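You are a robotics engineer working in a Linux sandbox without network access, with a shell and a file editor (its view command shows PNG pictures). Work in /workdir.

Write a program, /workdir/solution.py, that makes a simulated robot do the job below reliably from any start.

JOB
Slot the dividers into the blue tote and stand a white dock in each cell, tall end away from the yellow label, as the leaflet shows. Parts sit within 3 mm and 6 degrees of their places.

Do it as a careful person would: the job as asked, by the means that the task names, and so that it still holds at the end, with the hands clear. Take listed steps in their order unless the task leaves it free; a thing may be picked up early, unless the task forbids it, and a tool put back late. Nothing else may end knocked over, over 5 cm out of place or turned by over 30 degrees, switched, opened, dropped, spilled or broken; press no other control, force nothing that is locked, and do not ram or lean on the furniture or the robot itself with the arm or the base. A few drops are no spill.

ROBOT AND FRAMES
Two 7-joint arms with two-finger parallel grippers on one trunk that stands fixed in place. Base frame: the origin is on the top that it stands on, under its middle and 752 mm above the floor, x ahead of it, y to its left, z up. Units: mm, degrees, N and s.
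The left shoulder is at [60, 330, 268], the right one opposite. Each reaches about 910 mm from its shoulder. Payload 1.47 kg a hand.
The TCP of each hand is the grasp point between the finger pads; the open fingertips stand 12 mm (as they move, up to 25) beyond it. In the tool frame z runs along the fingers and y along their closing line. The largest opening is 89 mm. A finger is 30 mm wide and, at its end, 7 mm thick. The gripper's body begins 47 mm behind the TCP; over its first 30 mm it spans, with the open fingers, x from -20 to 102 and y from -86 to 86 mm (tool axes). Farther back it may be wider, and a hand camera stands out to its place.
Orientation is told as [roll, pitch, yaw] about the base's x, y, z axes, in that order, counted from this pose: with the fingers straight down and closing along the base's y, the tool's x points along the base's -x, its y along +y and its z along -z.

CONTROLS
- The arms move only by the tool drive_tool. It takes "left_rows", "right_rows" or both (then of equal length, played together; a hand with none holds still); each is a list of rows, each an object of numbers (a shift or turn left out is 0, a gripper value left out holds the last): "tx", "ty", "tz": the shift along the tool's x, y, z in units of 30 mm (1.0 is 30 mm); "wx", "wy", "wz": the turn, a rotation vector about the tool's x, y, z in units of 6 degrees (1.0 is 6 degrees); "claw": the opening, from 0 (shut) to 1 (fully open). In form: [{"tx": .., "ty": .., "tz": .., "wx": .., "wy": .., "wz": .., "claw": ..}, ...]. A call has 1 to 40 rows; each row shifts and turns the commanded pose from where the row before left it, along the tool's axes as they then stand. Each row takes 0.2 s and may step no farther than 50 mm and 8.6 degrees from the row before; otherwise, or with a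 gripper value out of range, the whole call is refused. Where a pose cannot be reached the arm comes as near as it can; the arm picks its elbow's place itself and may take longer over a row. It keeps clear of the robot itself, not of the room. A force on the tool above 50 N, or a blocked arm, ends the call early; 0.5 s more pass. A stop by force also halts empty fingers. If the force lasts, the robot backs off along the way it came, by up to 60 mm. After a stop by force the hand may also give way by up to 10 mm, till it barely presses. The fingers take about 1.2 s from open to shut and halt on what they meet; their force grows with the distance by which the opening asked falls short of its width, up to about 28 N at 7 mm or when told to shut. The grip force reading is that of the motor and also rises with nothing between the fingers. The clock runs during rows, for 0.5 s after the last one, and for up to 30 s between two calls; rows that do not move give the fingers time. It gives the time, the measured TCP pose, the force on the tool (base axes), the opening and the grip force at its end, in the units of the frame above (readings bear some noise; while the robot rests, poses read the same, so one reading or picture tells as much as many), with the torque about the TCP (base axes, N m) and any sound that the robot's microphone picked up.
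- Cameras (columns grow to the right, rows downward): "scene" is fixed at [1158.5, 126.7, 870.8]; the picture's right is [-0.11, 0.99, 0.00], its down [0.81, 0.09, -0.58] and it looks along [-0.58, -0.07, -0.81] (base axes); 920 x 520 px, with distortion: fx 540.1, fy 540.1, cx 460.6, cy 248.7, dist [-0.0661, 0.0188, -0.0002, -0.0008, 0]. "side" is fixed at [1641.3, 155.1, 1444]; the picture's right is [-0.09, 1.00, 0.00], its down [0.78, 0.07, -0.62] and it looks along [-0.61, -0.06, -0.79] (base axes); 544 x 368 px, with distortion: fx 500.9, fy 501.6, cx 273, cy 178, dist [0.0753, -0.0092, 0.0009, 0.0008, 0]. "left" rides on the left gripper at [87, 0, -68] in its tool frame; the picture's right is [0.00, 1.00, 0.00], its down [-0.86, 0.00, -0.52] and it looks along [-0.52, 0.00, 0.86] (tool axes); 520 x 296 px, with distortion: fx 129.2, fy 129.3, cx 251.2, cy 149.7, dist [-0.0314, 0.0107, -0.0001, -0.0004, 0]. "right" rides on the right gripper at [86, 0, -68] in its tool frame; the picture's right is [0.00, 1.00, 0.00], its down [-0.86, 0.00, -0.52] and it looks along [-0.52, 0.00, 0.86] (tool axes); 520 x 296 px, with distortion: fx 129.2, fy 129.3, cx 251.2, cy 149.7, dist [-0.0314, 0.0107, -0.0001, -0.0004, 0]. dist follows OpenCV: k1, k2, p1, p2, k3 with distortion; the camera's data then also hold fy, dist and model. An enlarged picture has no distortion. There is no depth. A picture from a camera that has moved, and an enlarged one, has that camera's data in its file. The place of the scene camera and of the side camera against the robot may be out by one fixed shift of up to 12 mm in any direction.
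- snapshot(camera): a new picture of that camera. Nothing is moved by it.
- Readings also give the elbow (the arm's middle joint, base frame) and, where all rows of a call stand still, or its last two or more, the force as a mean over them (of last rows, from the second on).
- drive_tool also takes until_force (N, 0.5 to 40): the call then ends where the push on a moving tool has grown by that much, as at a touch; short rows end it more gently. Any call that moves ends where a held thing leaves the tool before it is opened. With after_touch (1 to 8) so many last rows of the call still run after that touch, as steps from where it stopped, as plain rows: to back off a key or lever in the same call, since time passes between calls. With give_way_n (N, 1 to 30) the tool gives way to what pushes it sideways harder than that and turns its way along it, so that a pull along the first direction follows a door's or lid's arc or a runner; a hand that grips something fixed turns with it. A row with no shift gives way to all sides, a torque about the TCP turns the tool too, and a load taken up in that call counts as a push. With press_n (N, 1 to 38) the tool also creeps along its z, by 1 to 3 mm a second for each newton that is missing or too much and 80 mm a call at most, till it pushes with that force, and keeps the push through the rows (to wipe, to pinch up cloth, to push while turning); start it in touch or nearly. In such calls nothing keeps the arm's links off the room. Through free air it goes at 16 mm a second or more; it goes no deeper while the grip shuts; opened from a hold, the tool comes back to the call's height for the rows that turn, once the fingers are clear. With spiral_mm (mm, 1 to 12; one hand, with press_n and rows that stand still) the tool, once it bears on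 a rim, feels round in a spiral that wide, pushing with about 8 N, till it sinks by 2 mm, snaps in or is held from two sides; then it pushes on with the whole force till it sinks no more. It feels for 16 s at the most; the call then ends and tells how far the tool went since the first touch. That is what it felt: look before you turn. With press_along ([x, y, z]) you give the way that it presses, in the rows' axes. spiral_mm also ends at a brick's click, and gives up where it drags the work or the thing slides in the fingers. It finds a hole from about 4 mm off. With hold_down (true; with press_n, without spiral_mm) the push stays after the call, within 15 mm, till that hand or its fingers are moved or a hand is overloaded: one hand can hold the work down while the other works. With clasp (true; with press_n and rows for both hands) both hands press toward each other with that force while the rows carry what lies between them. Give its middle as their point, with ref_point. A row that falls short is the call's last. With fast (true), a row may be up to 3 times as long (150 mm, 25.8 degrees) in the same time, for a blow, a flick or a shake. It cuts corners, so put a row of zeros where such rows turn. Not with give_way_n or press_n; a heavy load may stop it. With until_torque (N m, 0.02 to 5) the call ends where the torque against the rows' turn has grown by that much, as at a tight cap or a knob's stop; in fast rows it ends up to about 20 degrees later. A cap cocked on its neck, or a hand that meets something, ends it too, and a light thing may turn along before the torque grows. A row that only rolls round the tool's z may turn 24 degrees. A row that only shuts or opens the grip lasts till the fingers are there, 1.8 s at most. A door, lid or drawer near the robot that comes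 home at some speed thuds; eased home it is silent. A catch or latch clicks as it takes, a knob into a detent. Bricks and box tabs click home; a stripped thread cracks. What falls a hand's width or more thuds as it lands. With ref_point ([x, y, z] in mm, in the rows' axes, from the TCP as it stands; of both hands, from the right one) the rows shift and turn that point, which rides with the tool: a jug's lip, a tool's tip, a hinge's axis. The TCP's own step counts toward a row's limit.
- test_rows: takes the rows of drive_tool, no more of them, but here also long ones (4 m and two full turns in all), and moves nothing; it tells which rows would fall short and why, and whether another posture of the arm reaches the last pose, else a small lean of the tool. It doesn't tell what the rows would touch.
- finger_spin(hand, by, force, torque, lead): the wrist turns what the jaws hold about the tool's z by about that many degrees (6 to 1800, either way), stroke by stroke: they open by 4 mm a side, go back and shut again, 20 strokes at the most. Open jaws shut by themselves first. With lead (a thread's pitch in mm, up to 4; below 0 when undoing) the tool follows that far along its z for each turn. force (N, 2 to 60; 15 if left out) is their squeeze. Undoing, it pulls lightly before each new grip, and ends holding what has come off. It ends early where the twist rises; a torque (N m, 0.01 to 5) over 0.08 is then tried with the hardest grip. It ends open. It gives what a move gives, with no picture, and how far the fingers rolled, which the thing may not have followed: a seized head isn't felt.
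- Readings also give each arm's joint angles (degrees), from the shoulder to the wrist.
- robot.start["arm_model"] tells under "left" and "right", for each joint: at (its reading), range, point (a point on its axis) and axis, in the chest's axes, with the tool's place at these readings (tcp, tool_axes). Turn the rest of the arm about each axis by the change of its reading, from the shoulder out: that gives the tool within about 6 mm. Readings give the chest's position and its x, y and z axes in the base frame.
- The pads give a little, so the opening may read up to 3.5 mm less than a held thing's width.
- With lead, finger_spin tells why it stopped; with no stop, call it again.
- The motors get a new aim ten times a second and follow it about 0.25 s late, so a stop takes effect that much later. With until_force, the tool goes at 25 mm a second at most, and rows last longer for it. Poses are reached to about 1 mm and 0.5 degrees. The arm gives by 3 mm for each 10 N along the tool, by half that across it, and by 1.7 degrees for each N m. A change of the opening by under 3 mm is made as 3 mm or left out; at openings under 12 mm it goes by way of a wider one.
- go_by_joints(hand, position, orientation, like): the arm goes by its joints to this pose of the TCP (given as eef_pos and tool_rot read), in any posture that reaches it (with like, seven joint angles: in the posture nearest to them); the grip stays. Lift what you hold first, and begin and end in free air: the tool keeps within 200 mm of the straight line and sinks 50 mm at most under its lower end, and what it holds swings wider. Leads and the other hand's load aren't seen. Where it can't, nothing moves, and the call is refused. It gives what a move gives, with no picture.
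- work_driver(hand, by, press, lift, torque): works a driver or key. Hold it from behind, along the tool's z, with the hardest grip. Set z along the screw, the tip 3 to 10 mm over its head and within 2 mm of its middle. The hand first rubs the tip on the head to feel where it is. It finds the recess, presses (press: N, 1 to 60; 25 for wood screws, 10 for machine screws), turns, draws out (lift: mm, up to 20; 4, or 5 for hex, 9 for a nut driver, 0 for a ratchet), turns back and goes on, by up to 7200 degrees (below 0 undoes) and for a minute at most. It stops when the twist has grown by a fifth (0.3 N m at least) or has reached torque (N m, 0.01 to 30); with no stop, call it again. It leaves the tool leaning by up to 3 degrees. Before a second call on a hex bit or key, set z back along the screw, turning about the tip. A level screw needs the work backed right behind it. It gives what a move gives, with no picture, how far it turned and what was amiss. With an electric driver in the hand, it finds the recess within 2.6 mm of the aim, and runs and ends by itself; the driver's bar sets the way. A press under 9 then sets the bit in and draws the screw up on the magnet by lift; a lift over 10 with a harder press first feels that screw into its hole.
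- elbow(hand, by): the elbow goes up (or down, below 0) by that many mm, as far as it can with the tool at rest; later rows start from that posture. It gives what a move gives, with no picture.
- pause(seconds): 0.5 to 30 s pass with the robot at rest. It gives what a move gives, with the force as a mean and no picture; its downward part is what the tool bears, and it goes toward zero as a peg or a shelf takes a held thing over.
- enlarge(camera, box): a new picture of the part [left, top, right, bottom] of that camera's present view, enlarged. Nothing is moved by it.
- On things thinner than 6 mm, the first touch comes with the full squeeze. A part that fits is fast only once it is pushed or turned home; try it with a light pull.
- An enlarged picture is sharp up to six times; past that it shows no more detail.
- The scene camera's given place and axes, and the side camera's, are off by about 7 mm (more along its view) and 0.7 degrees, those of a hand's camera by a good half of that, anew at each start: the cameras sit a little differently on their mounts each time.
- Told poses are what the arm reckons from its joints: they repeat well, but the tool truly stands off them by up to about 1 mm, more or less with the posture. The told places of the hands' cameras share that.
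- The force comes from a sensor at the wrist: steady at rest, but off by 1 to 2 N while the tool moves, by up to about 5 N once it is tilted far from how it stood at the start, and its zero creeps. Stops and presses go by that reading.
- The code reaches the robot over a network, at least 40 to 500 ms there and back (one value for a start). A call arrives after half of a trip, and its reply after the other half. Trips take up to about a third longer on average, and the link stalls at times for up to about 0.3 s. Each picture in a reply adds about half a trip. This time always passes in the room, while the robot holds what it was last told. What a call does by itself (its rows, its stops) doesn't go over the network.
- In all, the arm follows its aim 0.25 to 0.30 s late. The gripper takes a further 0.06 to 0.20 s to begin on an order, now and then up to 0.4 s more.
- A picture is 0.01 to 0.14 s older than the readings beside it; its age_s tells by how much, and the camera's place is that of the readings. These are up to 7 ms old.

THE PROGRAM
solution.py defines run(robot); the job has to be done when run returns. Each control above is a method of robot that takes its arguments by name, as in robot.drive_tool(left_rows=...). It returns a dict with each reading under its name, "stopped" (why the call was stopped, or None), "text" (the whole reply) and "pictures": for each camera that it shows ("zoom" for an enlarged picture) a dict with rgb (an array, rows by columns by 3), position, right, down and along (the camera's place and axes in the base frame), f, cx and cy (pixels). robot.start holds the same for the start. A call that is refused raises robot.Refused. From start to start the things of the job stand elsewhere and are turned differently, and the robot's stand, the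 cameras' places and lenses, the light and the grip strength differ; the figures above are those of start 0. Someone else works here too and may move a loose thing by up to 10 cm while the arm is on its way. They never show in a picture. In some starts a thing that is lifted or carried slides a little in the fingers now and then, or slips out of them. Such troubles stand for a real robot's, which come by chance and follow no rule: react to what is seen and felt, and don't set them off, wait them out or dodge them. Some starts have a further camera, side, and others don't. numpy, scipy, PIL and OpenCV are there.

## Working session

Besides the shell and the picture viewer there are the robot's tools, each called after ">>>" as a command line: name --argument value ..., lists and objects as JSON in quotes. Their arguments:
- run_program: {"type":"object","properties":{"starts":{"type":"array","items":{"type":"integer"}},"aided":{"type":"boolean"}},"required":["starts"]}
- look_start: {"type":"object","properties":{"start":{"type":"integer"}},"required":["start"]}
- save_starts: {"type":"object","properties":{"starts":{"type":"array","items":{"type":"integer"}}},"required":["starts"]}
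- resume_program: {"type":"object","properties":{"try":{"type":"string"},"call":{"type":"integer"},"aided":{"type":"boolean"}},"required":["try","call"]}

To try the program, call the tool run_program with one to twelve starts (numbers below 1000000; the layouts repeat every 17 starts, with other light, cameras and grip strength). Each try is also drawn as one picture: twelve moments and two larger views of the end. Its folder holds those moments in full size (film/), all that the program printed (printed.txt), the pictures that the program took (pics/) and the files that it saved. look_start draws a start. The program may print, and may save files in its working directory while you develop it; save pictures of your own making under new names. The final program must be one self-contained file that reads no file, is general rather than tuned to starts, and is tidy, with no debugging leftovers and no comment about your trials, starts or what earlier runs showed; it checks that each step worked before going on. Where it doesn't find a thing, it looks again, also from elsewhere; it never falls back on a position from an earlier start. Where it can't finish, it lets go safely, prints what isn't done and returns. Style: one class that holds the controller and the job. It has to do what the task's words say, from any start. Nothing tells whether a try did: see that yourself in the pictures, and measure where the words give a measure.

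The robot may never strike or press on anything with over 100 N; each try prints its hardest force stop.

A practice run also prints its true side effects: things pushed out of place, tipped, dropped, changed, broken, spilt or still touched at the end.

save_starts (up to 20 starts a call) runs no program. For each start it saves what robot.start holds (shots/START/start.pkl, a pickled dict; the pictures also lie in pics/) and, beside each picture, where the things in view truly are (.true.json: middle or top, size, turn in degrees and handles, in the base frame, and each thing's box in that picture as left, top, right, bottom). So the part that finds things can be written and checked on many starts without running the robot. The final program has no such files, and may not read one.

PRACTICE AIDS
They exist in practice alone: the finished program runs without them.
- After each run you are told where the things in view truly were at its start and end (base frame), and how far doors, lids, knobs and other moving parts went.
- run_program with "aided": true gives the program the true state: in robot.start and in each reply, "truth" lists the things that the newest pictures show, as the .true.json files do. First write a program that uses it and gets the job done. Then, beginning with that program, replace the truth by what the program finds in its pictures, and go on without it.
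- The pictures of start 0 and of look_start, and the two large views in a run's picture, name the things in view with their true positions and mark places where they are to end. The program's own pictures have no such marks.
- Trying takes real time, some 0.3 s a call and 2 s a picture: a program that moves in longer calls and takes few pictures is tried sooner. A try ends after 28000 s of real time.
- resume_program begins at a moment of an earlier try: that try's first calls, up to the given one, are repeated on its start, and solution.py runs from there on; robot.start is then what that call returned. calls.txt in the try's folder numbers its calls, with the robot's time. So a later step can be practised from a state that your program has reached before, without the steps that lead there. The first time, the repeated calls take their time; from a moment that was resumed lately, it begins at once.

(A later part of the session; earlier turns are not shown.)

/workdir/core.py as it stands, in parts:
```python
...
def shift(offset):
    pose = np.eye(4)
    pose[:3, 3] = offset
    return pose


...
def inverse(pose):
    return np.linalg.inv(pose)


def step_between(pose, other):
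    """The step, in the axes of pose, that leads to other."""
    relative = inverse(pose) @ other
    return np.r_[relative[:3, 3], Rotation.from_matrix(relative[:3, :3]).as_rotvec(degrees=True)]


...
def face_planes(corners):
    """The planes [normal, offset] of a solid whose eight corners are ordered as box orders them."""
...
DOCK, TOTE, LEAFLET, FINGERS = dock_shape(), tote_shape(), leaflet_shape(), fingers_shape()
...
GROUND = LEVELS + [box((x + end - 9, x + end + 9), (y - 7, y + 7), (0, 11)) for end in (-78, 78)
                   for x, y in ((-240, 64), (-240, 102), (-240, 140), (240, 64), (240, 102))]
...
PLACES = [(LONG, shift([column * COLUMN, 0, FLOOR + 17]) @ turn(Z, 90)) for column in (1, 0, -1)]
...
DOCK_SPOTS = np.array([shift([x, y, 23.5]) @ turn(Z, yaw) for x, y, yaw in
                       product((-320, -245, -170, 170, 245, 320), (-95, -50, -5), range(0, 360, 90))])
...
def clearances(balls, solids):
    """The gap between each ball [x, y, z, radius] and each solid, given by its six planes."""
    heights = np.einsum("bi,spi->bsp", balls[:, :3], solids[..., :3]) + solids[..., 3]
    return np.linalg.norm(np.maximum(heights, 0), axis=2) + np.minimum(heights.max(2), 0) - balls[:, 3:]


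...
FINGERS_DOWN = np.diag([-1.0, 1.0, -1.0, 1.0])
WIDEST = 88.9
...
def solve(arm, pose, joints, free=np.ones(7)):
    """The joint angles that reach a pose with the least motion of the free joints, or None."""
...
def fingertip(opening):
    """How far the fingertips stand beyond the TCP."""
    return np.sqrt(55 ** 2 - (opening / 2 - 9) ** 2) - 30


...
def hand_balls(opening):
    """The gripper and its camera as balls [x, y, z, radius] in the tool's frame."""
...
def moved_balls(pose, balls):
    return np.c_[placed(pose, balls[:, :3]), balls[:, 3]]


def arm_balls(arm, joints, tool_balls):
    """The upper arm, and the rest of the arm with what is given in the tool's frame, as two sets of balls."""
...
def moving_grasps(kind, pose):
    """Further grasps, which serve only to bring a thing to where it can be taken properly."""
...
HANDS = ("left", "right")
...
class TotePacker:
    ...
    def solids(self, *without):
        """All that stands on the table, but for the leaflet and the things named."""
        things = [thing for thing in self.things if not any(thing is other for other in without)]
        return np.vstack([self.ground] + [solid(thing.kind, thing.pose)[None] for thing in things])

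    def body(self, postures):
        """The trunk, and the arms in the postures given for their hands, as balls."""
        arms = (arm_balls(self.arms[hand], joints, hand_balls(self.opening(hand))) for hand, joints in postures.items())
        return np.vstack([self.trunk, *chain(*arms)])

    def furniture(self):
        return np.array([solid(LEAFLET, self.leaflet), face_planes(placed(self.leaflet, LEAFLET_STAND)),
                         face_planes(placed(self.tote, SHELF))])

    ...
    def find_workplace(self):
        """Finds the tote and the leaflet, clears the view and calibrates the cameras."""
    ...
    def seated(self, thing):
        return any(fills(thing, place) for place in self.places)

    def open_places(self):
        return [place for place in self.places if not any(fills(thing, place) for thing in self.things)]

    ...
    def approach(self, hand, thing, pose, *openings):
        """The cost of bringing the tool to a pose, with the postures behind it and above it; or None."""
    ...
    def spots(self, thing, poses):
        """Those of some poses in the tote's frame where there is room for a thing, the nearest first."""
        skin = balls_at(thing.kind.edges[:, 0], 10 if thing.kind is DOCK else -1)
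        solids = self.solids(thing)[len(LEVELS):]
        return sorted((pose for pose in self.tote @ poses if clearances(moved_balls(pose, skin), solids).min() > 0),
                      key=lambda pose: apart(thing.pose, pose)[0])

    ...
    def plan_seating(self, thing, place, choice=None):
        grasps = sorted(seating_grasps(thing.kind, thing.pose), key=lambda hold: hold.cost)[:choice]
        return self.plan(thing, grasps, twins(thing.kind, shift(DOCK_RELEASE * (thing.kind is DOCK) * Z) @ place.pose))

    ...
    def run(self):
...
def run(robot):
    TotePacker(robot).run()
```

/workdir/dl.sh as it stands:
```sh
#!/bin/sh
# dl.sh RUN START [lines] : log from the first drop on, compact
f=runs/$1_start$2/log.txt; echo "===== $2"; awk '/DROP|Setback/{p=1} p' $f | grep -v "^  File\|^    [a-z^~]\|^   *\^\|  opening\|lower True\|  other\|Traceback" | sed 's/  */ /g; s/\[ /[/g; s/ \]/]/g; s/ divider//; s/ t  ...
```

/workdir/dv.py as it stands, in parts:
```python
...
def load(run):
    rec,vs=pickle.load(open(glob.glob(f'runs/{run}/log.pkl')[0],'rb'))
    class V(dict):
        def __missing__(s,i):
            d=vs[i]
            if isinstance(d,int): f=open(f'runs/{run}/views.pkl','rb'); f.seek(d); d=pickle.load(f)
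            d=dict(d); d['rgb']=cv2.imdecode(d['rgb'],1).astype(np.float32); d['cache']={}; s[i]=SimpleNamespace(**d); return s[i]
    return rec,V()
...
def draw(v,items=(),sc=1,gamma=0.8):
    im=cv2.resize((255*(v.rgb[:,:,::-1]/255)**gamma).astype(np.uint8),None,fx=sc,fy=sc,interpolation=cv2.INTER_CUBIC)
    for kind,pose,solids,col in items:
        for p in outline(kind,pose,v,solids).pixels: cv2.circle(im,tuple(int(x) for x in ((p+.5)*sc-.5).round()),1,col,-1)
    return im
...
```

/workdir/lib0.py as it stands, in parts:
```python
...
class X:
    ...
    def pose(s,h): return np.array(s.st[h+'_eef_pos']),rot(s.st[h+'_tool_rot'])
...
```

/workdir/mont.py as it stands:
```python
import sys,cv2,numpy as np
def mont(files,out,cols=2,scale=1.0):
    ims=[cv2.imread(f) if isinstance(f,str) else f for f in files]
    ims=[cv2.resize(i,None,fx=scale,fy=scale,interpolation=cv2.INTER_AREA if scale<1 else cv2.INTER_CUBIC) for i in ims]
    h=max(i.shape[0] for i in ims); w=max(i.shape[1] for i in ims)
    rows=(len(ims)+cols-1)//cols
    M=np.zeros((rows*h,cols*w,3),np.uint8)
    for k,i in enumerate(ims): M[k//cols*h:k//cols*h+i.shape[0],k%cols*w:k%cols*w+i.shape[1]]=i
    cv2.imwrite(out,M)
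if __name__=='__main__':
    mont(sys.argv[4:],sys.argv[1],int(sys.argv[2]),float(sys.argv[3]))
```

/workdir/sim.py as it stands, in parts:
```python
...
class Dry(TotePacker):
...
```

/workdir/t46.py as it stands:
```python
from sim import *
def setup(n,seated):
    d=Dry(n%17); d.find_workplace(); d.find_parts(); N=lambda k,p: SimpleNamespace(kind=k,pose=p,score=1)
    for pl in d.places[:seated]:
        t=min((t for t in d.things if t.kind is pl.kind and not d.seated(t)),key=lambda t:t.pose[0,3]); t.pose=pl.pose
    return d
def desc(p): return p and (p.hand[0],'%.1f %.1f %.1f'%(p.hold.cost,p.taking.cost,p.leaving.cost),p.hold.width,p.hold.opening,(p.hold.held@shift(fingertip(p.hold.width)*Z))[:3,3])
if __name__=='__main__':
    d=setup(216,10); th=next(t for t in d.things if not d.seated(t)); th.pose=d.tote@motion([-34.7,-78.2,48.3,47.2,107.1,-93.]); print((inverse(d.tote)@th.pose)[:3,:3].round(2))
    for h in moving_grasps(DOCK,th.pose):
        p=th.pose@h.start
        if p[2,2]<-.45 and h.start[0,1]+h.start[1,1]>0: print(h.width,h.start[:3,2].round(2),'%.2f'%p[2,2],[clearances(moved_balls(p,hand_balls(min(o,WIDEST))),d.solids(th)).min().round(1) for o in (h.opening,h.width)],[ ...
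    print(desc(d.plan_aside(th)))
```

```bash
cd /workdir && for s in 301 307 308 309; do echo $s; awk '{c=substr($4,1,1); if(c=="g" && p!="g") printf " %s:", $1; printf "%s", c; p=c}' runs/032_start$s/calls.txt | fold -w 4000; echo; done; ls runs/032_start309/pics | head -8
```

```text
301
dds 4:ggggdee 11:gde 14:gde 17:ggeeessss 26:gde 29:gdeee 34:ggde 38:gdeee 43:ggdeddddd 52:gdeeeedeeeeddddeeee 71:gdeddddd 79:gdeeeedeeeeddddeeee 98:gdeddddd 106:gdeeeedeeeeddddeeee 125:gdeddddd 133:gdeeeedeeeedeeeeddddeeee 157:gdeddddd 165:gdeeeedeeeeddddeeee 184:ggggdeddddd 195:gdeeeedeeeeddddeeee 214:ggggdeddddd 225:gdeeeedeeeeddddeeee 244:ggdeddddd 253:gdeeeedeeeeddddeeee 272:gdeddddd 280:gdeeeedeeeeddddeeee 299:gdeddddd 307:gdeeeedeeeeddddeeee 326:gdeddddd 334:gdeeeedeeeeddddeeee 353:gdeddddd 361:gdeeeedeeeeddddeeee 380:gdeddddd 388:gdeeeedeeeeddddeeee 407:gdeddddd 415:gdeeeedeeeeddddeeee 434:gdedddddd 443:ggde 447:gde 450:gde 453:gdeee 458:gdeddddd 466:gdeeeeddddeeee 480:ggdeddddd 489:gdeeeedeeeeddddeeee 508:ggdeddddd 517:ggdeeeeddddeeee 532:gg
307
dds 4:gggdee 10:gde 13:gde 16:ggeeessss 25:gde 28:gdeee 33:ggde 37:gdeee 42:gdeddddd 50:gdeeeedeeeeddddeeee 69:ggdeddddd 78:gdeeeedeeeeddddeeee 97:gdeddddd 105:gdeeeedeeeeddddeeee 124:gdeddddd 132:gdeeeedeeeeddddeeee 151:gdeddddd 159:gdeeeedeeeeddddeeee 178:gdeddddd 186:gdeeeedeeeeddddeeee 205:gdeddddd 213:gdeeeedeeeeddddeeee 232:gdeddddd 240:gdeeeedeeeedeeeeddddeeee 264:gdeddddd 272:gdeeeedeeeedeeeeddddeeee 296:gdeddddd 304:gdeeeedeeeeddddeeee 323:gdeddddd 331:gdeeeedeeeedeeeeddddeeee 355:gdeddddd 363:gdeeeedeeeeddddeeee 382:gdeddddd 390:gdeeeedeeeeddddeeee 409:gde 412:ggde 416:gde 419:gde 422:gdeee 427:ggdedddddd 437:gde 440:gde 443:gde 446:gdeee 451:ggggdeddddd 462:ggdeeeedeeeedeeeeddddeeee 487:ggdeddddd 496:gdeeeedeeeeddddeeee 515:gggdddddddd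 526:gssss 531:ggdeddddd 540:ggdeeeeddddeeee 555:ggdeddddd 564:ggdeeeeddddeeee 579:ggdeddddd 588:gdeeeeddddeeee 602:ggggdddddddd 614:ggssss
308
dds 4:ggggdee 11:gde 14:gde 17:ggeeessss 26:gde 29:gdeee 34:ggde 38:gdeee 43:ggdeddddd 52:gdeeeedeeeeddddeeee 71:ggdeddddd 80:gdeeeedeeeeddddeeee 99:gdeddddd 107:gdeeeedeeeeddddeeee 126:ggdeddddd 135:gdeeeedeeeedeeeeddddeeee 159:gdeddddd 167:gdeeeedeeeedeeeeddddeeee 191:ggdeddddd 200:gdeeeedeeeedeeeeddddeeee 224:gdedddddd 233:gde 236:gde 239:gde 242:ggdeee 248:gggdeddddd 258:gdeeeedeeeeddddeeee 277:gdeddddd 285:gdeeeedeeeedeeeeddddeeee 309:gdeddddd 317:gdeeeedeeeeddddeeee 336:gdeddddd 344:gdeeeedeeeedeeeeddddeeee 368:gdeddddd 376:gdeeeedeeeeddddeeee 395:gdeddddd 403:gdeeeeddddeeee 417:gdeddddd 425:gdeeeedeeeeddddeeee 444:ggdeddddd 453:gdeeeedeeeeddddeeee 472:gdeddddd 480:gdeeeedeeeeddddeeee 499:gggdddddddd 510:gssss 515:ggdeddddd 524:ggdeeeedeeeeddddeeee 544:gdeddddd 552:gdeeeedeeeeddddeeee 571:ggdeddddd 580:ggdeeeeddddeeee 595:ggdddddddd 605:ggssss
309
dds 4:ggggdee 11:gde 14:gdee 18:ggeessss 26:ggde 30:gdeee 35:gde 38:gdeee 43:gdeddddd 51:gdeeeedeeeeddddeeee 70:gdeddddd 78:gdeeeedeeeeddddeeee 97:gdeddddd 105:gdeeeedeeeeddddeeee 124:ggdeddddd 133:ggdeeeedeeeedeeeeddddeeee 158:ggdeddddd 167:ggdeeeedeeeeddddeeee 187:ggdeddddd 196:ggdeeeedeeeeddddeeee 216:gggdeddddd 226:gdeeeedeeeeddddeeee 245:gdeddddd 253:gdeeeedeeeedeeeeddddeeee 277:gdeddddd 285:gdeeeedeeeeddddeeee 304:gdeddddd 312:gdeeeedeeeeddddeeee 331:ggggdeddddd 342:gdeeeedeeeeddddeeee 361:gdeddddd 369:gdeeeedeeeeddddeeee 388:gdeddddd 396:gdeeeedeeeeddddeeee 415:gdeddddd 423:ggde 427:ggde 431:gde 434:gdeee 439:gdeddddd 447:ggdeeeedeeeeddddeeee 467:ggdeddddd 476:ggdeeeedeeeedeeeeddddeeee 501:ggdeddddd 510:ggdeeeedeeeeddddeeee 530:gdeddddd 538:gdeeeedeeeeddddeeee 557:gdeddddd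 565:ggdeeeedeeeeddddeeee 585:gg
000_left.json
000_left.png
000_right.json
000_right.png
000_scene.json
000_scene.png
000_side.json
000_side.png
```

```bash
cd /workdir && rm -f v/a.png && ls runs/032_start301/pics | sed -n 9,16p && cat > t50.py <<'E'
from dv import *
import os
def picof(run,call):
    L=[l.split() for l in open(f'runs/{run}/calls.txt')]; k=sum(l[3] in('enlarge','snapshot') for l in L if int(l[0])<=call)
    N=sorted((n for n in os.listdir(f'runs/{run}/pics') if n.endswith('png') and not n.startswith('000')),key=lambda n:int(n.split('_')[0])); return cv2.imread(f'runs/{run}/pics/{N[k-1]}')
if __name__=='__main__':
  ims=[]
  for s,cs in ((301,(436,460)),(307,(430,456)),(308,(226,252)),(309,(417,441))):
    ims+=[cv2.resize(picof(f'032_start{s}',c),(400,228)) for c in cs]
    ims+=[cv2.resize(picof(f'032_start{s}',{301:446,307:439,308:235,309:426}[s]),(400,228))]
  mont(ims,'v/a.png',3,1)
E
python3 t50.py
```

```text
004_scene.json
004_scene.png
012_zoom.json
012_zoom.png
013_zoom.json
013_zoom.png
017_zoom.json
017_zoom.png
```

View /workdir/v/a.png

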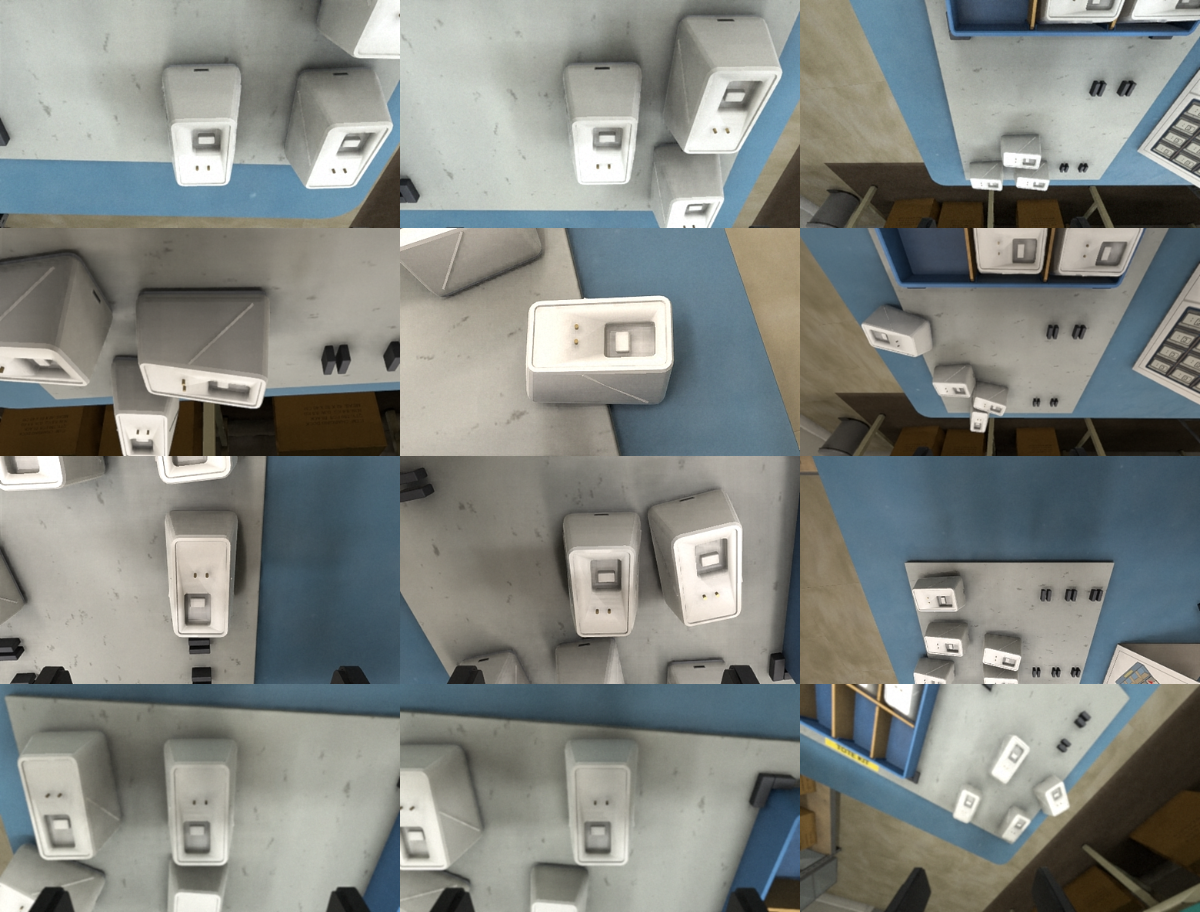

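```bash
cd /workdir && sh dl.sh 031 231 45; cat sim.py
```

```text
===== 231
 DROP 133
 forget cross [239.2 105.3 17. -0. 0. 0.3]
Setback: a cross slipped out.
SURVEY 135 [105.5 65.8 113.3] True real 233
 forget dock [147.2 -87.1 23.5 -0. 0. -13.7]
 forget dock [242.3 -3. 23.5 -0. 0. -3.2]
 adopt cross 0.64 [196.6 84. 37.6 -18.8 0.8 -179.] ERR [-0.4 -0.7 1.3] yaw -0.5 tilt 12/168
 adopt dock 0.60 [147. -86.8 23.5 -0. 0. -13.9] ERR [-2.1 -1. 0.2] yaw -1.5 tilt 0/0
 adopt dock 0.59 [246.1 -3.2 23.7 -1.7 -9.7 -1.8] ERR [3.2 -2.9 0.5] yaw -0.3 tilt 10/0
 LOST 208 []
PICK 149 cross left cost -2.0 0.7 0.0 [196.6 84. 37.6 -18.8 0.8 -179.] -> [0. 36.7 21. 180.] lean 12 w 2.4
 fit 209 pick cross 0.61 alt 0.61 moved [-1.2 -1.1 0.2 0. 0. -0.] ERR [0.8 0.4 1.3] yaw -0.6 tilt 12/168
 fit 210 line_up cross 0.60 moved [-0.8 0.6 1.3 -0.2 0.2 -0.5] ERR [0.5 -0.9 2.2] yaw -0.2 tilt 1/180
 fit 211 line_up cross 0.60 moved [-0. 0.1 -0. -0. 0.2 -0.1] ERR [0.4 -0.5 2.3] yaw -0.7 tilt 0/180
 fit 212 put cross 0.66 alt 0.66 moved [-1.8 0.6 0. -0. -0. 0.1] ERR [1.7 -0.8 0.7] yaw -0.5 tilt 0/180
 SEATED [1.8 36.1 21. -0. 0. -179.9]
PICK 177 cross left cost -2.0 2.4 0.0 [239. 65.7 17. 0. 0. 179.8] -> [0. -36.7 21. 180.] lean 0 w 2.4
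 fit 213 pick cross 0.58 alt 0.58 moved [-1.2 -1.8 0. 0. 0. 0.6] ERR [0.6 0.5 0.7] yaw -0.3 tilt 0/180
 fit 214 line_up cross 0.60 moved [1.1 0.3 2.2 -0.4 0.6 -0.4] ERR [0.1 -0.7 3.] yaw -0.1 tilt 1/180
 fit 215 line_up cross 0.60 moved [-0.1 0.1 0.7 -0.1 -0.2 0.] ERR [0.2 -0.5 3.3] yaw -0.5 tilt 0/180
 fit 216 line_up cross 0.62 moved [0. 0.1 0.1 -0. -0. -0.] ERR [0.5 -0.6 4.1] yaw -0.5 tilt 0/179
 stop 203 drive_tool stopped in row 15 (left hand): the force on the tool changed [-0.2 0.3 0.9]
 fit 217 put cross 0.68 alt 0.68 moved [-2. 0.3 0. -0. -0. 0.1] ERR [2.4 -0.8 0.7] yaw -0.6 tilt 0/180
 SEATED [2. -37. 21. -0. 0. -179.9]
PICK 209 dock left cost -2.0 0.0 1.0 [-319.1 -92. 23.5 -0. 0. 3.1] -> [-77.1 73.4 32.5 0.] lean 0 w 35
 fit 218 pick dock 0.75 alt 0.49 moved [0.4 -3.2 -0. 0. -0. 0.2] ERR [-0.8 -0.7 0.2] yaw -0.3 tilt 0/0
 DROP 218
 forget dock [-318.5 -95.1 23.5 0. -0. 3.4]
Setback: a dock slipped out.
SURVEY 220 [-127.1 21.8 136.1] True real 863
 adopt dock 0.60 [-206.1 -57.1 30.8 91.8 -28.6 -26.3] ERR [0.4 0.7 0.6] yaw 2.7 tilt 95/97
 LOST 262 []
PICK 234 dock left cost 9.1 4.9 0.0 [-206.1 -57.1 30.8 91.8 -28.6 -26.3] -> [-320. -95. 30.8 -66.9] lean 5 w 37
 fit 263 pick dock 0.58 alt 0.39 moved [1.4 0. -0.2 0. -2.4 0.1] ERR [1.7 0. 0.6] yaw 0.3 tilt 95/97
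 fit 265 line_up dock 0.40 moved [-0.1 0.3 -0. -1. -0.2 0.] ERR [1.2 -0.1 0.2] yaw 1.3 tilt 94/97
 fit 266 line_up dock 0.40 moved [-0. -0.1 0.2 -0.3 -0.1 -0.1] ERR [0.4 0.1 0.3] yaw 1.2 tilt 95/98
 fit 267 put dock 0.63 alt 0.51 moved [0.5 -0.1 -0.9 -0. -1.6 0.] ERR [0.7 1.2 0.6] yaw -0.2 tilt 95/97
 UNSEATED [-319.1 -95.5 30.9 72.2 -74.1 -68.1]
PICK 261 dock left cost 1.1 0.0 0.0 [-319.1 -95.5 30.9 72.2 -74.1 -68.1] -> [-320. -95. 30.8 -66.9] lean 5 w 37
 fit 269 pick dock 0.37 alt 0.18 moved [1.3 0.2 3. 0. -0.9 0.2] ERR [-2.4 -0. 0.6] yaw -1.1 tilt 95/97
 fit 271 line_up dock 0.23 moved [-0.8 -1.2 -2.7 -0.3 -0.1 0.2] ERR [1.3 1. -0.4] yaw 0.3 tilt 95/97
 fit 272 line_up dock 0.18 moved [-1.7 0.2 -3.7 1.1 0. 0.3] ERR [1.7 1.9 1.1] yaw 0.3 tilt 96/97
 fit 273 line_up dock 0.25 moved [-0.9 -3. -2.9 2.3 0. 0.1] ERR [1.3 1.2 -2.] yaw 0.3 tilt 97/97
 fit 274 put dock 0.49 alt 0.40 moved [-1.5 -0.2 -1.2 0. -0.5 0.] ERR [-1.8 1.6 0.5] yaw -1.1 tilt 95/97
 UNSEATED [-318.8 -93.5 30.7 72.7 -73.3 -67.2]
"""planner-only dry run on the saved layouts"""
from dv import *
L=pickle.load(open('layouts.pkl','rb'))
class Rb:
    class Refused(Exception): pass
class Dry(TotePacker):
    def __init__(s,i):
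        r=Rb(); r.start=pickle.load(open(f'shots/{i}/start.pkl','rb')); super().__init__(r); s.i=i; s.log=[]; s.moves=0
    def setj(s,h,q):
        p=skeleton(s.arms[h],q)[0]; s.readings[h+'_joint angles']=q; s.readings[h+'_eef_pos']=p[:3,3]; s.readings[h+'_tool_rot']=Rotation.from_matrix((p@FINGERS_DOWN)[:3,:3]).as_euler('xyz',degrees=True)
    def call(s,c,**a): s.moves+=1; s.setj(a['hand'],np.array(a['like']))
    def glide(s,h,g,**k):
        q=s.joints(h); a=s.tool(h); st=step_between(a,g)
        for f in (.25,.5,.75,1):
            q=solve(s.arms[h],a@motion(st*f),q)
            if q is None: s.log.append('!noik'); return True
            if s.rests and s.places and not getattr(s,'lf',0):
                r=s.room(h,[q],hand_balls(s.opening(h)),NO_SOLIDS)
                if r<0: s.log.append('!%.0f'%r)
        s.setj(h,q); return True
    def set_jaws(s,h,o): s.readings[h+'_opening']=min(WIDEST,max(o,getattr(s,'w',0)))
    def view(s,c,p=None): return make_view(s.robot.start['pictures'][c],c,s.mounts[c],s.body({h:a.at for h,a in s.arms.items()}))
    def calibrate_hand(s,h): pass
    def calibrate_fixed(s,c):
        s.tote=L[s.i]['F']; super().calibrate_fixed(c)
    def find_leaflet(s,views):
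        super().find_leaflet([v for v in views if v.camera!='side']); s.log.append(str(step_between(L[s.i]['F'],s.leaflet)[[0,1,2,5]].round()))
    def measure_tote(s):
        for h in (90,-90): s.go_look(s.tote[:3,3],140,s.heading()+h)
    def find_parts(s,h=()):
        if s.things: return
        for u,h in product((-250,250),(0,180)): s.go_look(placed(s.tote,np.array([[u,10,0]]))[0],220,s.heading()+h)
        N=lambda k,p: SimpleNamespace(kind=k,pose=p,score=1)
        s.things=[N(LONG,s.tote@shift([-240,v,17])) for v in (64,102,140)]+[N(CROSS,s.tote@shift([240,v,17])) for v in (64,102)]+[N(DOCK,D) for D in L[s.i]['docks']]
        s.things=[t for t in s.things if step_between(s.tote,t.pose)[1]<240]
        s.places=s.places[:len(s.things)]
    def fit(s,k,p,*a):
        f=settled(k,inverse(s.tote)@p); return SimpleNamespace(kind=k,pose=p if f is None else s.tote@f,score=1)
    def tote_views(s,*a): return []
    def free_hands(s): raise KeyError
    def pick(s,p):
        s.w=p.hold.width; s.log.append('%s%s%s%.0f'%(p.thing.kind.name[0],p.hand[0].upper(),'' if abs(step_between(s.tote,p.target)[0])<100 else '*%.0f:'%np.degrees(np.arccos(-(p.thing.pose@p.hold.start)[2,2]*.99999)),p.taking.cost+p.leaving.cost)); super().pick(p)
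    def move_leaflet(s,g):
        s.log.append('LEAF%.0f'%step_between(s.leaflet,g)[0]); s.lf=1; s.w=3; f=s.find_leaflet; s.find_leaflet=lambda *a:0; super().move_leaflet(g); s.lf=0
if __name__=='__main__':
  for i in map(int,sys.argv[1:]):
    t=time.time(); d=Dry(i); 
    try: d.run()
    except KeyError: pickle.dump({k:v for k,v in vars(d).items() if k not in('robot','find_leaflet')},open(f'v/dry{i}.pkl','wb'))
    print(i,[step_between(d.tote,t.pose)[[0,1,5]].round() for t in d.things if not d.seated(t)][:2],' '.join(d.log),'moves',d.moves,'%.0fs'%(time.time()-t),flush=True)
```

```bash
cd /workdir && sh dl.sh 031 229 40; python3 dg.py 031 | cut -c1-400 | grep -A8 229
```

```text
===== 229
 DROP 191
 forget dock [-319.1 -2.2 23.5 0. -0. -2.5]
Setback: a dock slipped out.
SURVEY 193 [-221.8 26.8 125.8] True real 310
 adopt dock 0.71 [-289.9 25.4 23.5 -0. 0. 2.9] ERR [0.5 -0.7 -0.2] yaw 0.3 tilt 0/0
 LOST 148 []
PICK 208 dock right cost -1.0 10.2 1.0 [-289.9 25.4 23.5 -0. 0. 2.9] -> [-77.1 73.4 32.5 0.] lean 0 w 35
 fit 149 pick dock 0.68 alt 0.37 moved [-0.2 0.5 -0. 0. -0. 0.1] ERR [0.3 -0.2 -0.2] yaw 0.4 tilt 0/0
 stop 214 drive_tool stopped in row 14 (right hand): the force on the tool change [-0.4 0.5 0.5]
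 forget dock [-290.1 25.9 23.5 0. -0. 3.]
Setback: a dock could not be gripped.
SURVEY 216 [-290. 28.1 132.] True real 360
 adopt dock 0.74 [-289.6 25.3 23.5 -0. 0. 2.9] ERR [0.8 -0.9 -0.2] yaw 0.2 tilt 0/0
 LOST 177 []
PICK 233 dock right cost -1.0 11.3 1.0 [-289.6 25.3 23.5 -0. 0. 2.9] -> [-77.1 73.4 32.5 0.] lean 0 w 35
 fit 178 pick dock 0.71 alt 0.42 moved [-0.6 1.2 0. 0. -0. 1.8] ERR [0.2 0.3 -0.2] yaw 2.0 tilt 0/0
 stop 239 drive_tool stopped in row 14 (right hand): the force on the tool passed [-0.2 0.6 -0.1]
 forget dock [-290.2 26.4 23.5 0. -0. 4.7]
Setback: a dock could not be gripped.
SURVEY 241 [-290.8 28.4 131.9] True real 407
 adopt dock 0.76 [-289.6 25.3 23.5 -0. -0. 2.9] ERR [0.8 -0.8 -0.3] yaw 0.2 tilt 0/0
 LOST 206 []
PICK 258 dock right cost 2.8 8.6 0.5 [-289.6 25.3 23.5 -0. -0. 2.9] -> [-77.1 73.4 32.5 0.] lean 15 w 35
 fit 207 pick dock 0.77 alt 0.49 moved [-0.1 0.2 0. 0. -0. -0.] ERR [0.7 -0.6 -0.2] yaw 0.2 tilt 0/0
 fit 209 line_up dock 0.66 moved [0.7 -0. 0.1 -0.2 -0. -0.1] ERR [0.1 0.4 -0.6] yaw -0.5 tilt 0/0
 fit 210 put dock 0.79 alt 0.37 moved [0.5 0.4 -5. -0. -0. -0.8] ERR [0.6 -0.1 -0.2] yaw -0.4 tilt 0/0
 SEATED [-76.6 73.8 27.5 -0. -0. -0.8]
PICK 282 dock left cost -2.0 0.0 0.1 [-318.4 -91.1 23.5 -0. 0. 2.7] -> [-25.7 73.4 32.5 0.] lean 0 w 35
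 fit 212 pick dock 0.72 alt 0.45 moved [-0.3 0.8 0. 0. -0. 0.4] ERR [0.5 0.2 -0.2] yaw 0.5 tilt 0/0
 DROP 294
 forget dock [-318.7 -90.3 23.5 0. 0. 3.1]
Setback: a dock slipped out.
SURVEY 296 [-96. 17.5 134.] True real 498
 adopt dock 0.64 [-159. -33.1 30.7 94.9 4.1 3.7] ERR [0.3 -0.6 0.] yaw 2.2 tilt 95/97
 LOST 247 [('white', [-143.0, -99.0, 24.0, -179.0], 0), ('white', [-170.0, 26.0, 24.0, -72.0], 0)]
PICK 310 dock right cost 3.2 0.0 0.0 [-159. -33.1 30.7 94.9 4.1 3.7] -> [-320. -5. 23.5 0.] lean 35 w 37
 fit 248 pick dock 0.62 alt 0.27 moved [0.4 0.2 1.8 0. -2.4 0.2] ERR [0.8 -2.4 0.1] yaw -0.2 tilt 95/97
 fit 250 line_up dock 0.65 moved [1. -0.5 -5.4 0.6 0. 0.6] ERR [1.3 0.4 -1.2] yaw 0.9 tilt 1/2
 fit 251 line_up dock 0.61 moved [-0.4 -0.3 0. 0.2 -0.2 0.7] ERR [0.3 -0.1 -1.7] yaw 1.1 tilt 0/1
 fit 252 put dock 0.68 alt 0.33 moved [0.3 -0.6 -0. -0. -0. -0.4] ERR [1.6 -0.3 -0.2] yaw 1.0 tilt 0/0
== 229 L8 Not in place: dock. calls 2594 t 3535.4 real 3945 cpu 696 rss 228
  191 DROP !dock:slipped_out. S <148 > P208:35/0 !dock:could_not_be_ S <177 > P233:35/0 FORCE239 !dock:could_not_be_ S <206 > P258:35/15 OK
  294 DROP !dock:slipped_out. S <247 -143 -99 24 -179 0 -170 26 24 -72 0> P310:37/35 P342:35/0 OK
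  408 DROP !dock:slipped_out. S <305 -143 -99 24 -179 0> P424:61/31 P451:35/0 OK
  594 !dock:slipped_out. S <368 > P610:35/15 OK
  663 DROP !dock:slipped_out. S <412 > P681:61/36 P708:61/21 !dock:slipped_out. S <450 > P732:61/21 P759:61/21 P791:61/6 P823:61/6 P855:61/6 P882:61/21 P914:61/21 P941:61/9 P973:61/39 P1005:35/0 OK
  1062 DROP !dock:slipped_out. S <548 > P1080:61/21 P1112:61/6 P1144:61/6 P1176:61/21 P1203:61/21 P1230:61/36 !dock:is_not_where_ S <615 > P1249:61/36 P1277:61/6 P1305:61/6 P1337:61/21 P1364:61/21 P1391:61/36 P1419:61/36 P1451:61/6 P1478:61/6 P1510:61/21 P1537:61/21 P1569:61/51 P1597:61/36 !dock:is_not_where_ S <733 > P1617:61/36 P1650:61/51 P1672:61/6 P1705:61/6 P1737:61/21 P1769:61/21 P1796:61/3
== 230 L9 The tote is packed. calls 773 t 1431.1 real 2150 cpu 435 rss 226
  84 DROP !long:slipped_out. S <188 > P103:34/0 !long:could_not_be_ S <232 > P128:34/0 P160:2/46 OK
```

```bash
cd /workdir && rm -f v/a.png && cat > t51.py <<'E'
from t46 import *
def state(run,i):
    rec,V=load(run); r=rec[i]; d=Dry(int(run[9:])%17); d.find_workplace(); d.tote=r['tote']; d.leaflet=r['leaflet']; d.ground=np.array([face_planes(c) for c in GROUND])@inverse(d.tote)
    d.places=[SimpleNamespace(kind=k,pose=d.tote@p) for k,p in PLACES]; d.things=[SimpleNamespace(kind=K[k],pose=p,score=.6) for k,p in r['things']]; return d,rec,V
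if __name__=='__main__':
    d,rec,V=state('031_start229',148); th=d.things[-1]; print(step_between(d.tote,th.pose)); p=d.plan_seating(th,d.open_places()[0]); print(desc(p))
    st=th.pose@p.hold.start; q=solve(d.arms[p.hand],st,p.taking.behind); print(q, step_between(d.tote,st@FINGERS_DOWN)); up,lo=arm_balls(d.arms[p.hand],q,hand_balls(p.hold.opening)); c=clearances(lo,d.solids(th)); i,j=np.unravel_index(c.argmin(),c.shape); print(c.min(),i,len(lo),j,len(GROUND))
    o=HANDS[p.hand=='left']; rest=d.body({o:d.rests[o]}); print((cdist(lo[:, :3], rest[:, :3]) - lo[:, 3:] - rest[:, 3]).min(), clearances(np.vstack([up,lo]),d.furniture()).min())
    for t in d.things: print(t.kind.name,step_between(d.tote,t.pose)[[0,1,2,5]],end='; ')
    print([step_between(d.tote,shift(a.points[0]))[:3] for a in d.arms.values()])
    mont([draw(V[k],(),1) for k in rec[149]['views']+rec[148]['views'][:3]],'v/a.png',2,1)
E
python3 t51.py; grep "stop 214\|stop 239" runs/031_start229/log.txt
```

```text
[-289.9   25.4   23.5   -0.     0.     2.9]
('l', '-1.0 10.2 1.0', 35, 47, array([ 0. ,  2. , 10.5]))
[ 46.8  18.9  -0.  123.5   0.   37.6   8.1] [-290.    27.4   58.3   -0.     0.    92.9]
-1.1611035374789083 41 65 20 17
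170.98994760334068 100.61574075876422
dock [-246.1  -91.3   23.5   -0.3]; dock [-142.1  -90.4   23.5  176.1]; dock [-318.4  -91.1   23.5    2.7]; dock [-243.2   -3.1   23.5    1.3]; dock [-167.9   19.8   23.5  -73. ]; long divider [-51.6  -1.2  20.9  89.9]; long divider [-0.5 -0.8 21.  90.2]; long divider [51.2 -0.8 21.  90. ]; dock [ 322.8 -121.4   25.5  -50.2]; dock [ 233.4 -118.2   25.5 -169.7]; dock [242.8  -4.4  23.6  -2.5]; dock [167.  -92.1  23.6   1. ]; dock [167.9  -4.4  23.6   2.8]; cross divider [ 1.3 36.2 21.   0.2]; cross divider [  1.3 -37.1  21.    0.1]; dock [319.5  -4.4  23.6   1.4]; dock [-289.9   25.4   23.5    2.9]; [array([-246.2,  516.5,  268.7]), array([-739.3,   77.8,  268.7])]
  stop 214 drive_tool stopped in row 14 (right hand): the force on the tool change [-0.4  0.5  0.5]
  stop 239 drive_tool stopped in row 14 (right hand): the force on the tool passed [-0.2  0.6 -0.1]
```

View /workdir/v/a.png

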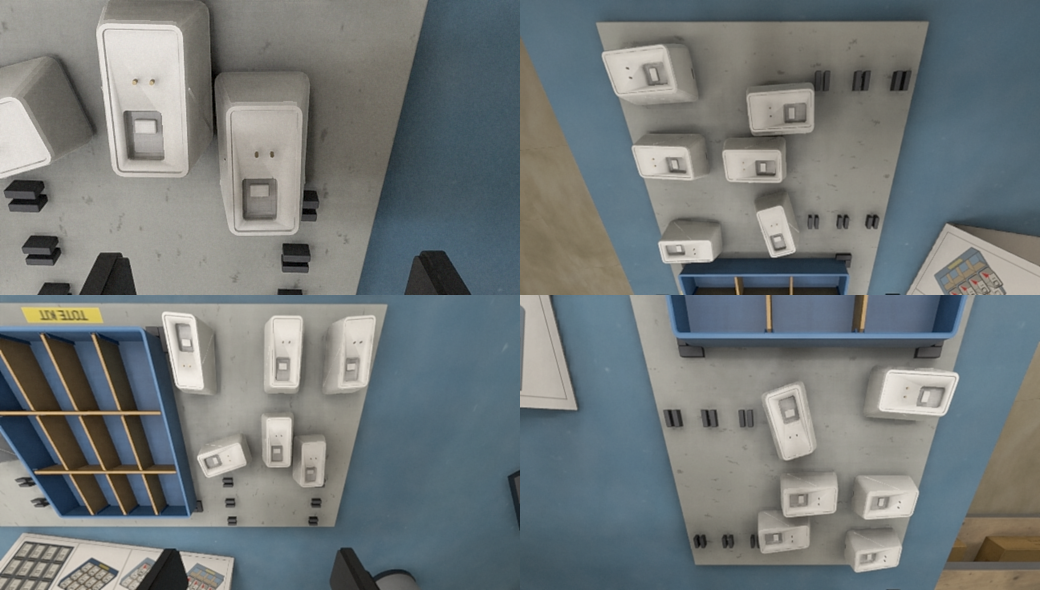

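```bash
cd /workdir && awk '/DROP 663/{p=1} p' runs/031_start229/log.txt | grep "PICK\|SEATED\|Setback\|adopt" | sed 's/  */ /g; s/\[ /[/g; s/ \]/]/g; s/ t [0-9.]* real/ real/' | head -26 | cut -c1-170; cat > t52.py <<'E'
from t51 import *
for run,i in (('031_start231',262),('031_start229',412),('031_start229',548)):
    d,rec,V=state(run,i); th=d.things[-1]; print(run,step_between(d.tote,th.pose),'top faces',(inverse(d.tote)@th.pose)[:3,2],[step_between(d.tote,shift(a.points[0]))[:2] for a in d.arms.values()]); t=time.time()
    print([step_between(d.tote,o.pose)[:2].round().tolist() for o in d.things if not d.seated(o)])
    sp=d.spots(th,DOCK_SPOTS); print(len(sp),sorted({tuple(step_between(d.tote,p)[:2].round().tolist()) for p in sp}))
    for h in moving_grasps(DOCK,th.pose):
        p=th.pose@h.start
        if p[2,2]<-.45 and h.start[2,2]<-.45:
            a=[d.approach(x,th,p,h.opening,h.width) for x in HANDS]
            if abs((h.start[:3,3]+fingertip(h.width)*h.start[:3,2]-4*th.pose[2,:3])@h.start[:3,2]+6)<1: print('  ',h.width,h.start[:3,1].round(),h.start[:3,2].round(2),'%.2f'%p[2,2],[float(clearances(moved_balls(p,hand_balls(min(o,WIDEST))),d.solids(th)).min().round(1)) for o in (h.opening,h.width)],[bool(x) for x in a],[sum(bool(d.approach(x,th,s@h.held,h.width+7)) for s in sp[:20]) for x,y in zip(HANDS,a) if y])
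E
python3 t52.py
```

```text
Setback: a dock slipped out.
 adopt dock 0.77 [237.8 -37.9 18.3 -132.8 -9.5 -114.4] ERR [0.1 1.5 -1.4] yaw 4.2 tilt 99/99
PICK 681 dock left cost 5.4 0.6 0.0 [237.8 -37.9 18.3 -132.8 -9.5 -114.4] -> [170. -50. 18.2 -117.4] lean 36 w 61 real 1265 cpu 168 rss 228
 UNSEATED [170.1 -48.8 18.2 136.4 1.4 117.3]
PICK 708 dock left cost 3.9 0.0 0.0 [170.1 -48.8 18.2 136.4 1.4 117.3] -> [170. -50. 18.2 -117.4] lean 21 w 61 real 1308 cpu 173 rss 228
Setback: a dock slipped out.
 adopt dock 0.68 [158.4 -50.7 18.3 -134.1 -6.9 -115.4] ERR [0.8 1.1 -1.4] yaw 5.0 tilt 99/99
PICK 732 dock left cost 3.9 0.0 0.0 [158.4 -50.7 18.3 -134.1 -6.9 -115.4] -> [170. -50. 18.2 -117.4] lean 21 w 61 real 1352 cpu 188 rss 228
 UNSEATED [169.8 -49.7 18.3 136.3 1.2 117.2]
PICK 759 dock left cost 3.9 0.0 0.0 [169.8 -49.7 18.3 136.3 1.2 117.2] -> [170. -50. 18.2 -117.4] lean 21 w 61 real 1391 cpu 192 rss 228
 UNSEATED [170.3 -48.4 18.2 136.3 1.2 117.2]
PICK 791 dock left cost 3.2 1.2 0.0 [170.3 -48.4 18.2 136.3 1.2 117.2] -> [170. -5. 18.2 -117.4] lean 6 w 61 real 1429 cpu 196 rss 228
 UNSEATED [170.2 -3.6 18.2 136.2 1.1 117.2]
PICK 823 dock left cost 3.2 0.0 0.0 [170.2 -3.6 18.2 136.2 1.1 117.2] -> [170. -5. 18.2 -117.4] lean 6 w 61 real 1465 cpu 201 rss 228
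 UNSEATED [169.8 -3.9 18.2 136.3 1.1 117.2]
PICK 855 dock left cost 3.2 0.0 0.0 [169.8 -3.9 18.2 136.3 1.1 117.2] -> [170. -5. 18.2 -117.4] lean 6 w 61 real 1499 cpu 205 rss 228
 UNSEATED [170.4 -3.9 18.2 -136.3 -1.9 -117.2]
PICK 882 dock left cost 3.9 0.0 0.0 [170.4 -3.9 18.2 -136.3 -1.9 -117.2] -> [170. -5. 18.2 -117.4] lean 21 w 61 real 1536 cpu 210 rss 228
 UNSEATED [169.4 -3. 18.2 -136.3 -1.9 -117.2]
PICK 914 dock left cost 3.9 0.0 0.0 [169.4 -3. 18.2 -136.3 -1.9 -117.2] -> [170. -5. 18.2 -117.4] lean 21 w 61 real 1572 cpu 215 rss 228
 UNSEATED [169.4 -5.3 18.3 136.1 0.9 117.1]
PICK 941 dock left cost 3.2 0.8 0.0 [169.4 -5.3 18.3 136.1 0.9 117.1] -> [-170. -5. 18.2 65.] lean 9 w 61 real 1608 cpu 220 rss 228
 UNSEATED [-168.2 -7.5 18.3 76.8 -74.4 65.2]
PICK 973 dock right cost 5.7 1.1 0.0 [-168.2 -7.5 18.3 76.8 -74.4 65.2] -> [-245. -5. 23.5 90.] lean 39 w 61 real 1647 cpu 224 rss 228
 UNSEATED [-243.5 -6.3 23.5 0. -0. 90.3]
PICK 1005 dock left cost -2.0 0.0 0.1 [-243.5 -6.3 23.5 0. -0. 90.3] -> [25.7 -73.4 32.5 0.] lean 0 w 35 real 1684 cpu 225 rss 228
031_start231 [-206.1  -57.1   30.8   91.8  -28.6  -26.3] top faces [-0.6 -0.8 -0.1] [array([-250.6,  374.9]), array([-678.3, -127.8])]
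[[-244.0, -4.0], [-246.0, -92.0], [-320.0, -4.0], [-167.0, -4.0], [-167.0, -92.0], [243.0, -91.0], [319.0, -3.0], [167.0, -2.0], [317.0, -105.0], [147.0, -87.0], [246.0, -3.0], [-206.0, -57.0]]
4 [(-320.0, -95.0)]
   37 [1. 0. 0.] [-0.  -0.9 -0.5] -0.82 [-1.9, -2.5] [False, False] []
   37 [1. 0. 0.] [-0.  -0.7 -0.7] -0.64 [-3.7, -8.6] [False, False] []
   37 [-1. -0. -0.] [-0.  -0.9 -0.5] -0.82 [-1.9, -2.5] [False, False] []
   37 [-1. -0. -0.] [-0.  -0.7 -0.7] -0.64 [-3.7, -8.6] [False, False] []
031_start229 [ 237.8  -37.9   18.3 -132.8   -9.5 -114.4] top faces [ 1.   0.1 -0.1] [array([-246.2,  516.5]), array([-739.3,   77.8])]
[[323.0, -121.0], [238.0, -38.0]]
66 [(-320.0, -95.0), (-320.0, -50.0), (-320.0, -5.0), (-245.0, -95.0), (-245.0, -50.0), (-245.0, -5.0), (-170.0, -95.0), (-170.0, -50.0), (-170.0, -5.0), (170.0, -95.0), (170.0, -50.0), (170.0, -5.0), (245.0, -95.0), (245.0, -50.0), (245.0, -5.0), (320.0, -50.0), (320.0, -5.0)]
   61 [0. 1. 0.] [-0.7 -0.  -0.7] -0.59 [-1.7, -1.7] [False, False] []
   61 [0. 1. 0.] [-0.9 -0.  -0.5] -0.78 [23.9, 18.0] [False, False] []
   61 [-0. -1. -0.] [-0.7 -0.  -0.7] -0.59 [12.3, 14.1] [False, False] []
   61 [-0. -1. -0.] [-0.9 -0.  -0.5] -0.78 [23.9, 18.0] [False, False] []
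031_start229 [260.2 -72.7  18.3  61.4  83.6 -52. ] top faces [ 0.3 -0.9 -0.1] [array([-246.2,  516.5]), array([-739.3,   77.8])]
[[260.0, -73.0]]
72 [(-320.0, -95.0), (-320.0, -50.0), (-320.0, -5.0), (-245.0, -95.0), (-245.0, -50.0), (-245.0, -5.0), (-170.0, -95.0), (-170.0, -50.0), (-170.0, -5.0), (170.0, -95.0), (170.0, -50.0), (170.0, -5.0), (245.0, -95.0), (245.0, -50.0), (245.0, -5.0), (320.0, -95.0), (320.0, -50.0), (320.0, -5.0)]
   61 [0. 1. 0.] [ 0.9 -0.  -0.5] -0.78 [23.9, 18.0] [False, False] []
   61 [0. 1. 0.] [ 0.7 -0.  -0.7] -0.59 [18.6, 14.1] [False, False] []
   61 [-0. -1. -0.] [ 0.9 -0.  -0.5] -0.78 [23.9, 18.0] [False, False] []
   61 [-0. -1. -0.] [ 0.7 -0.  -0.7] -0.59 [2.4, 2.4] [False, False] []
```

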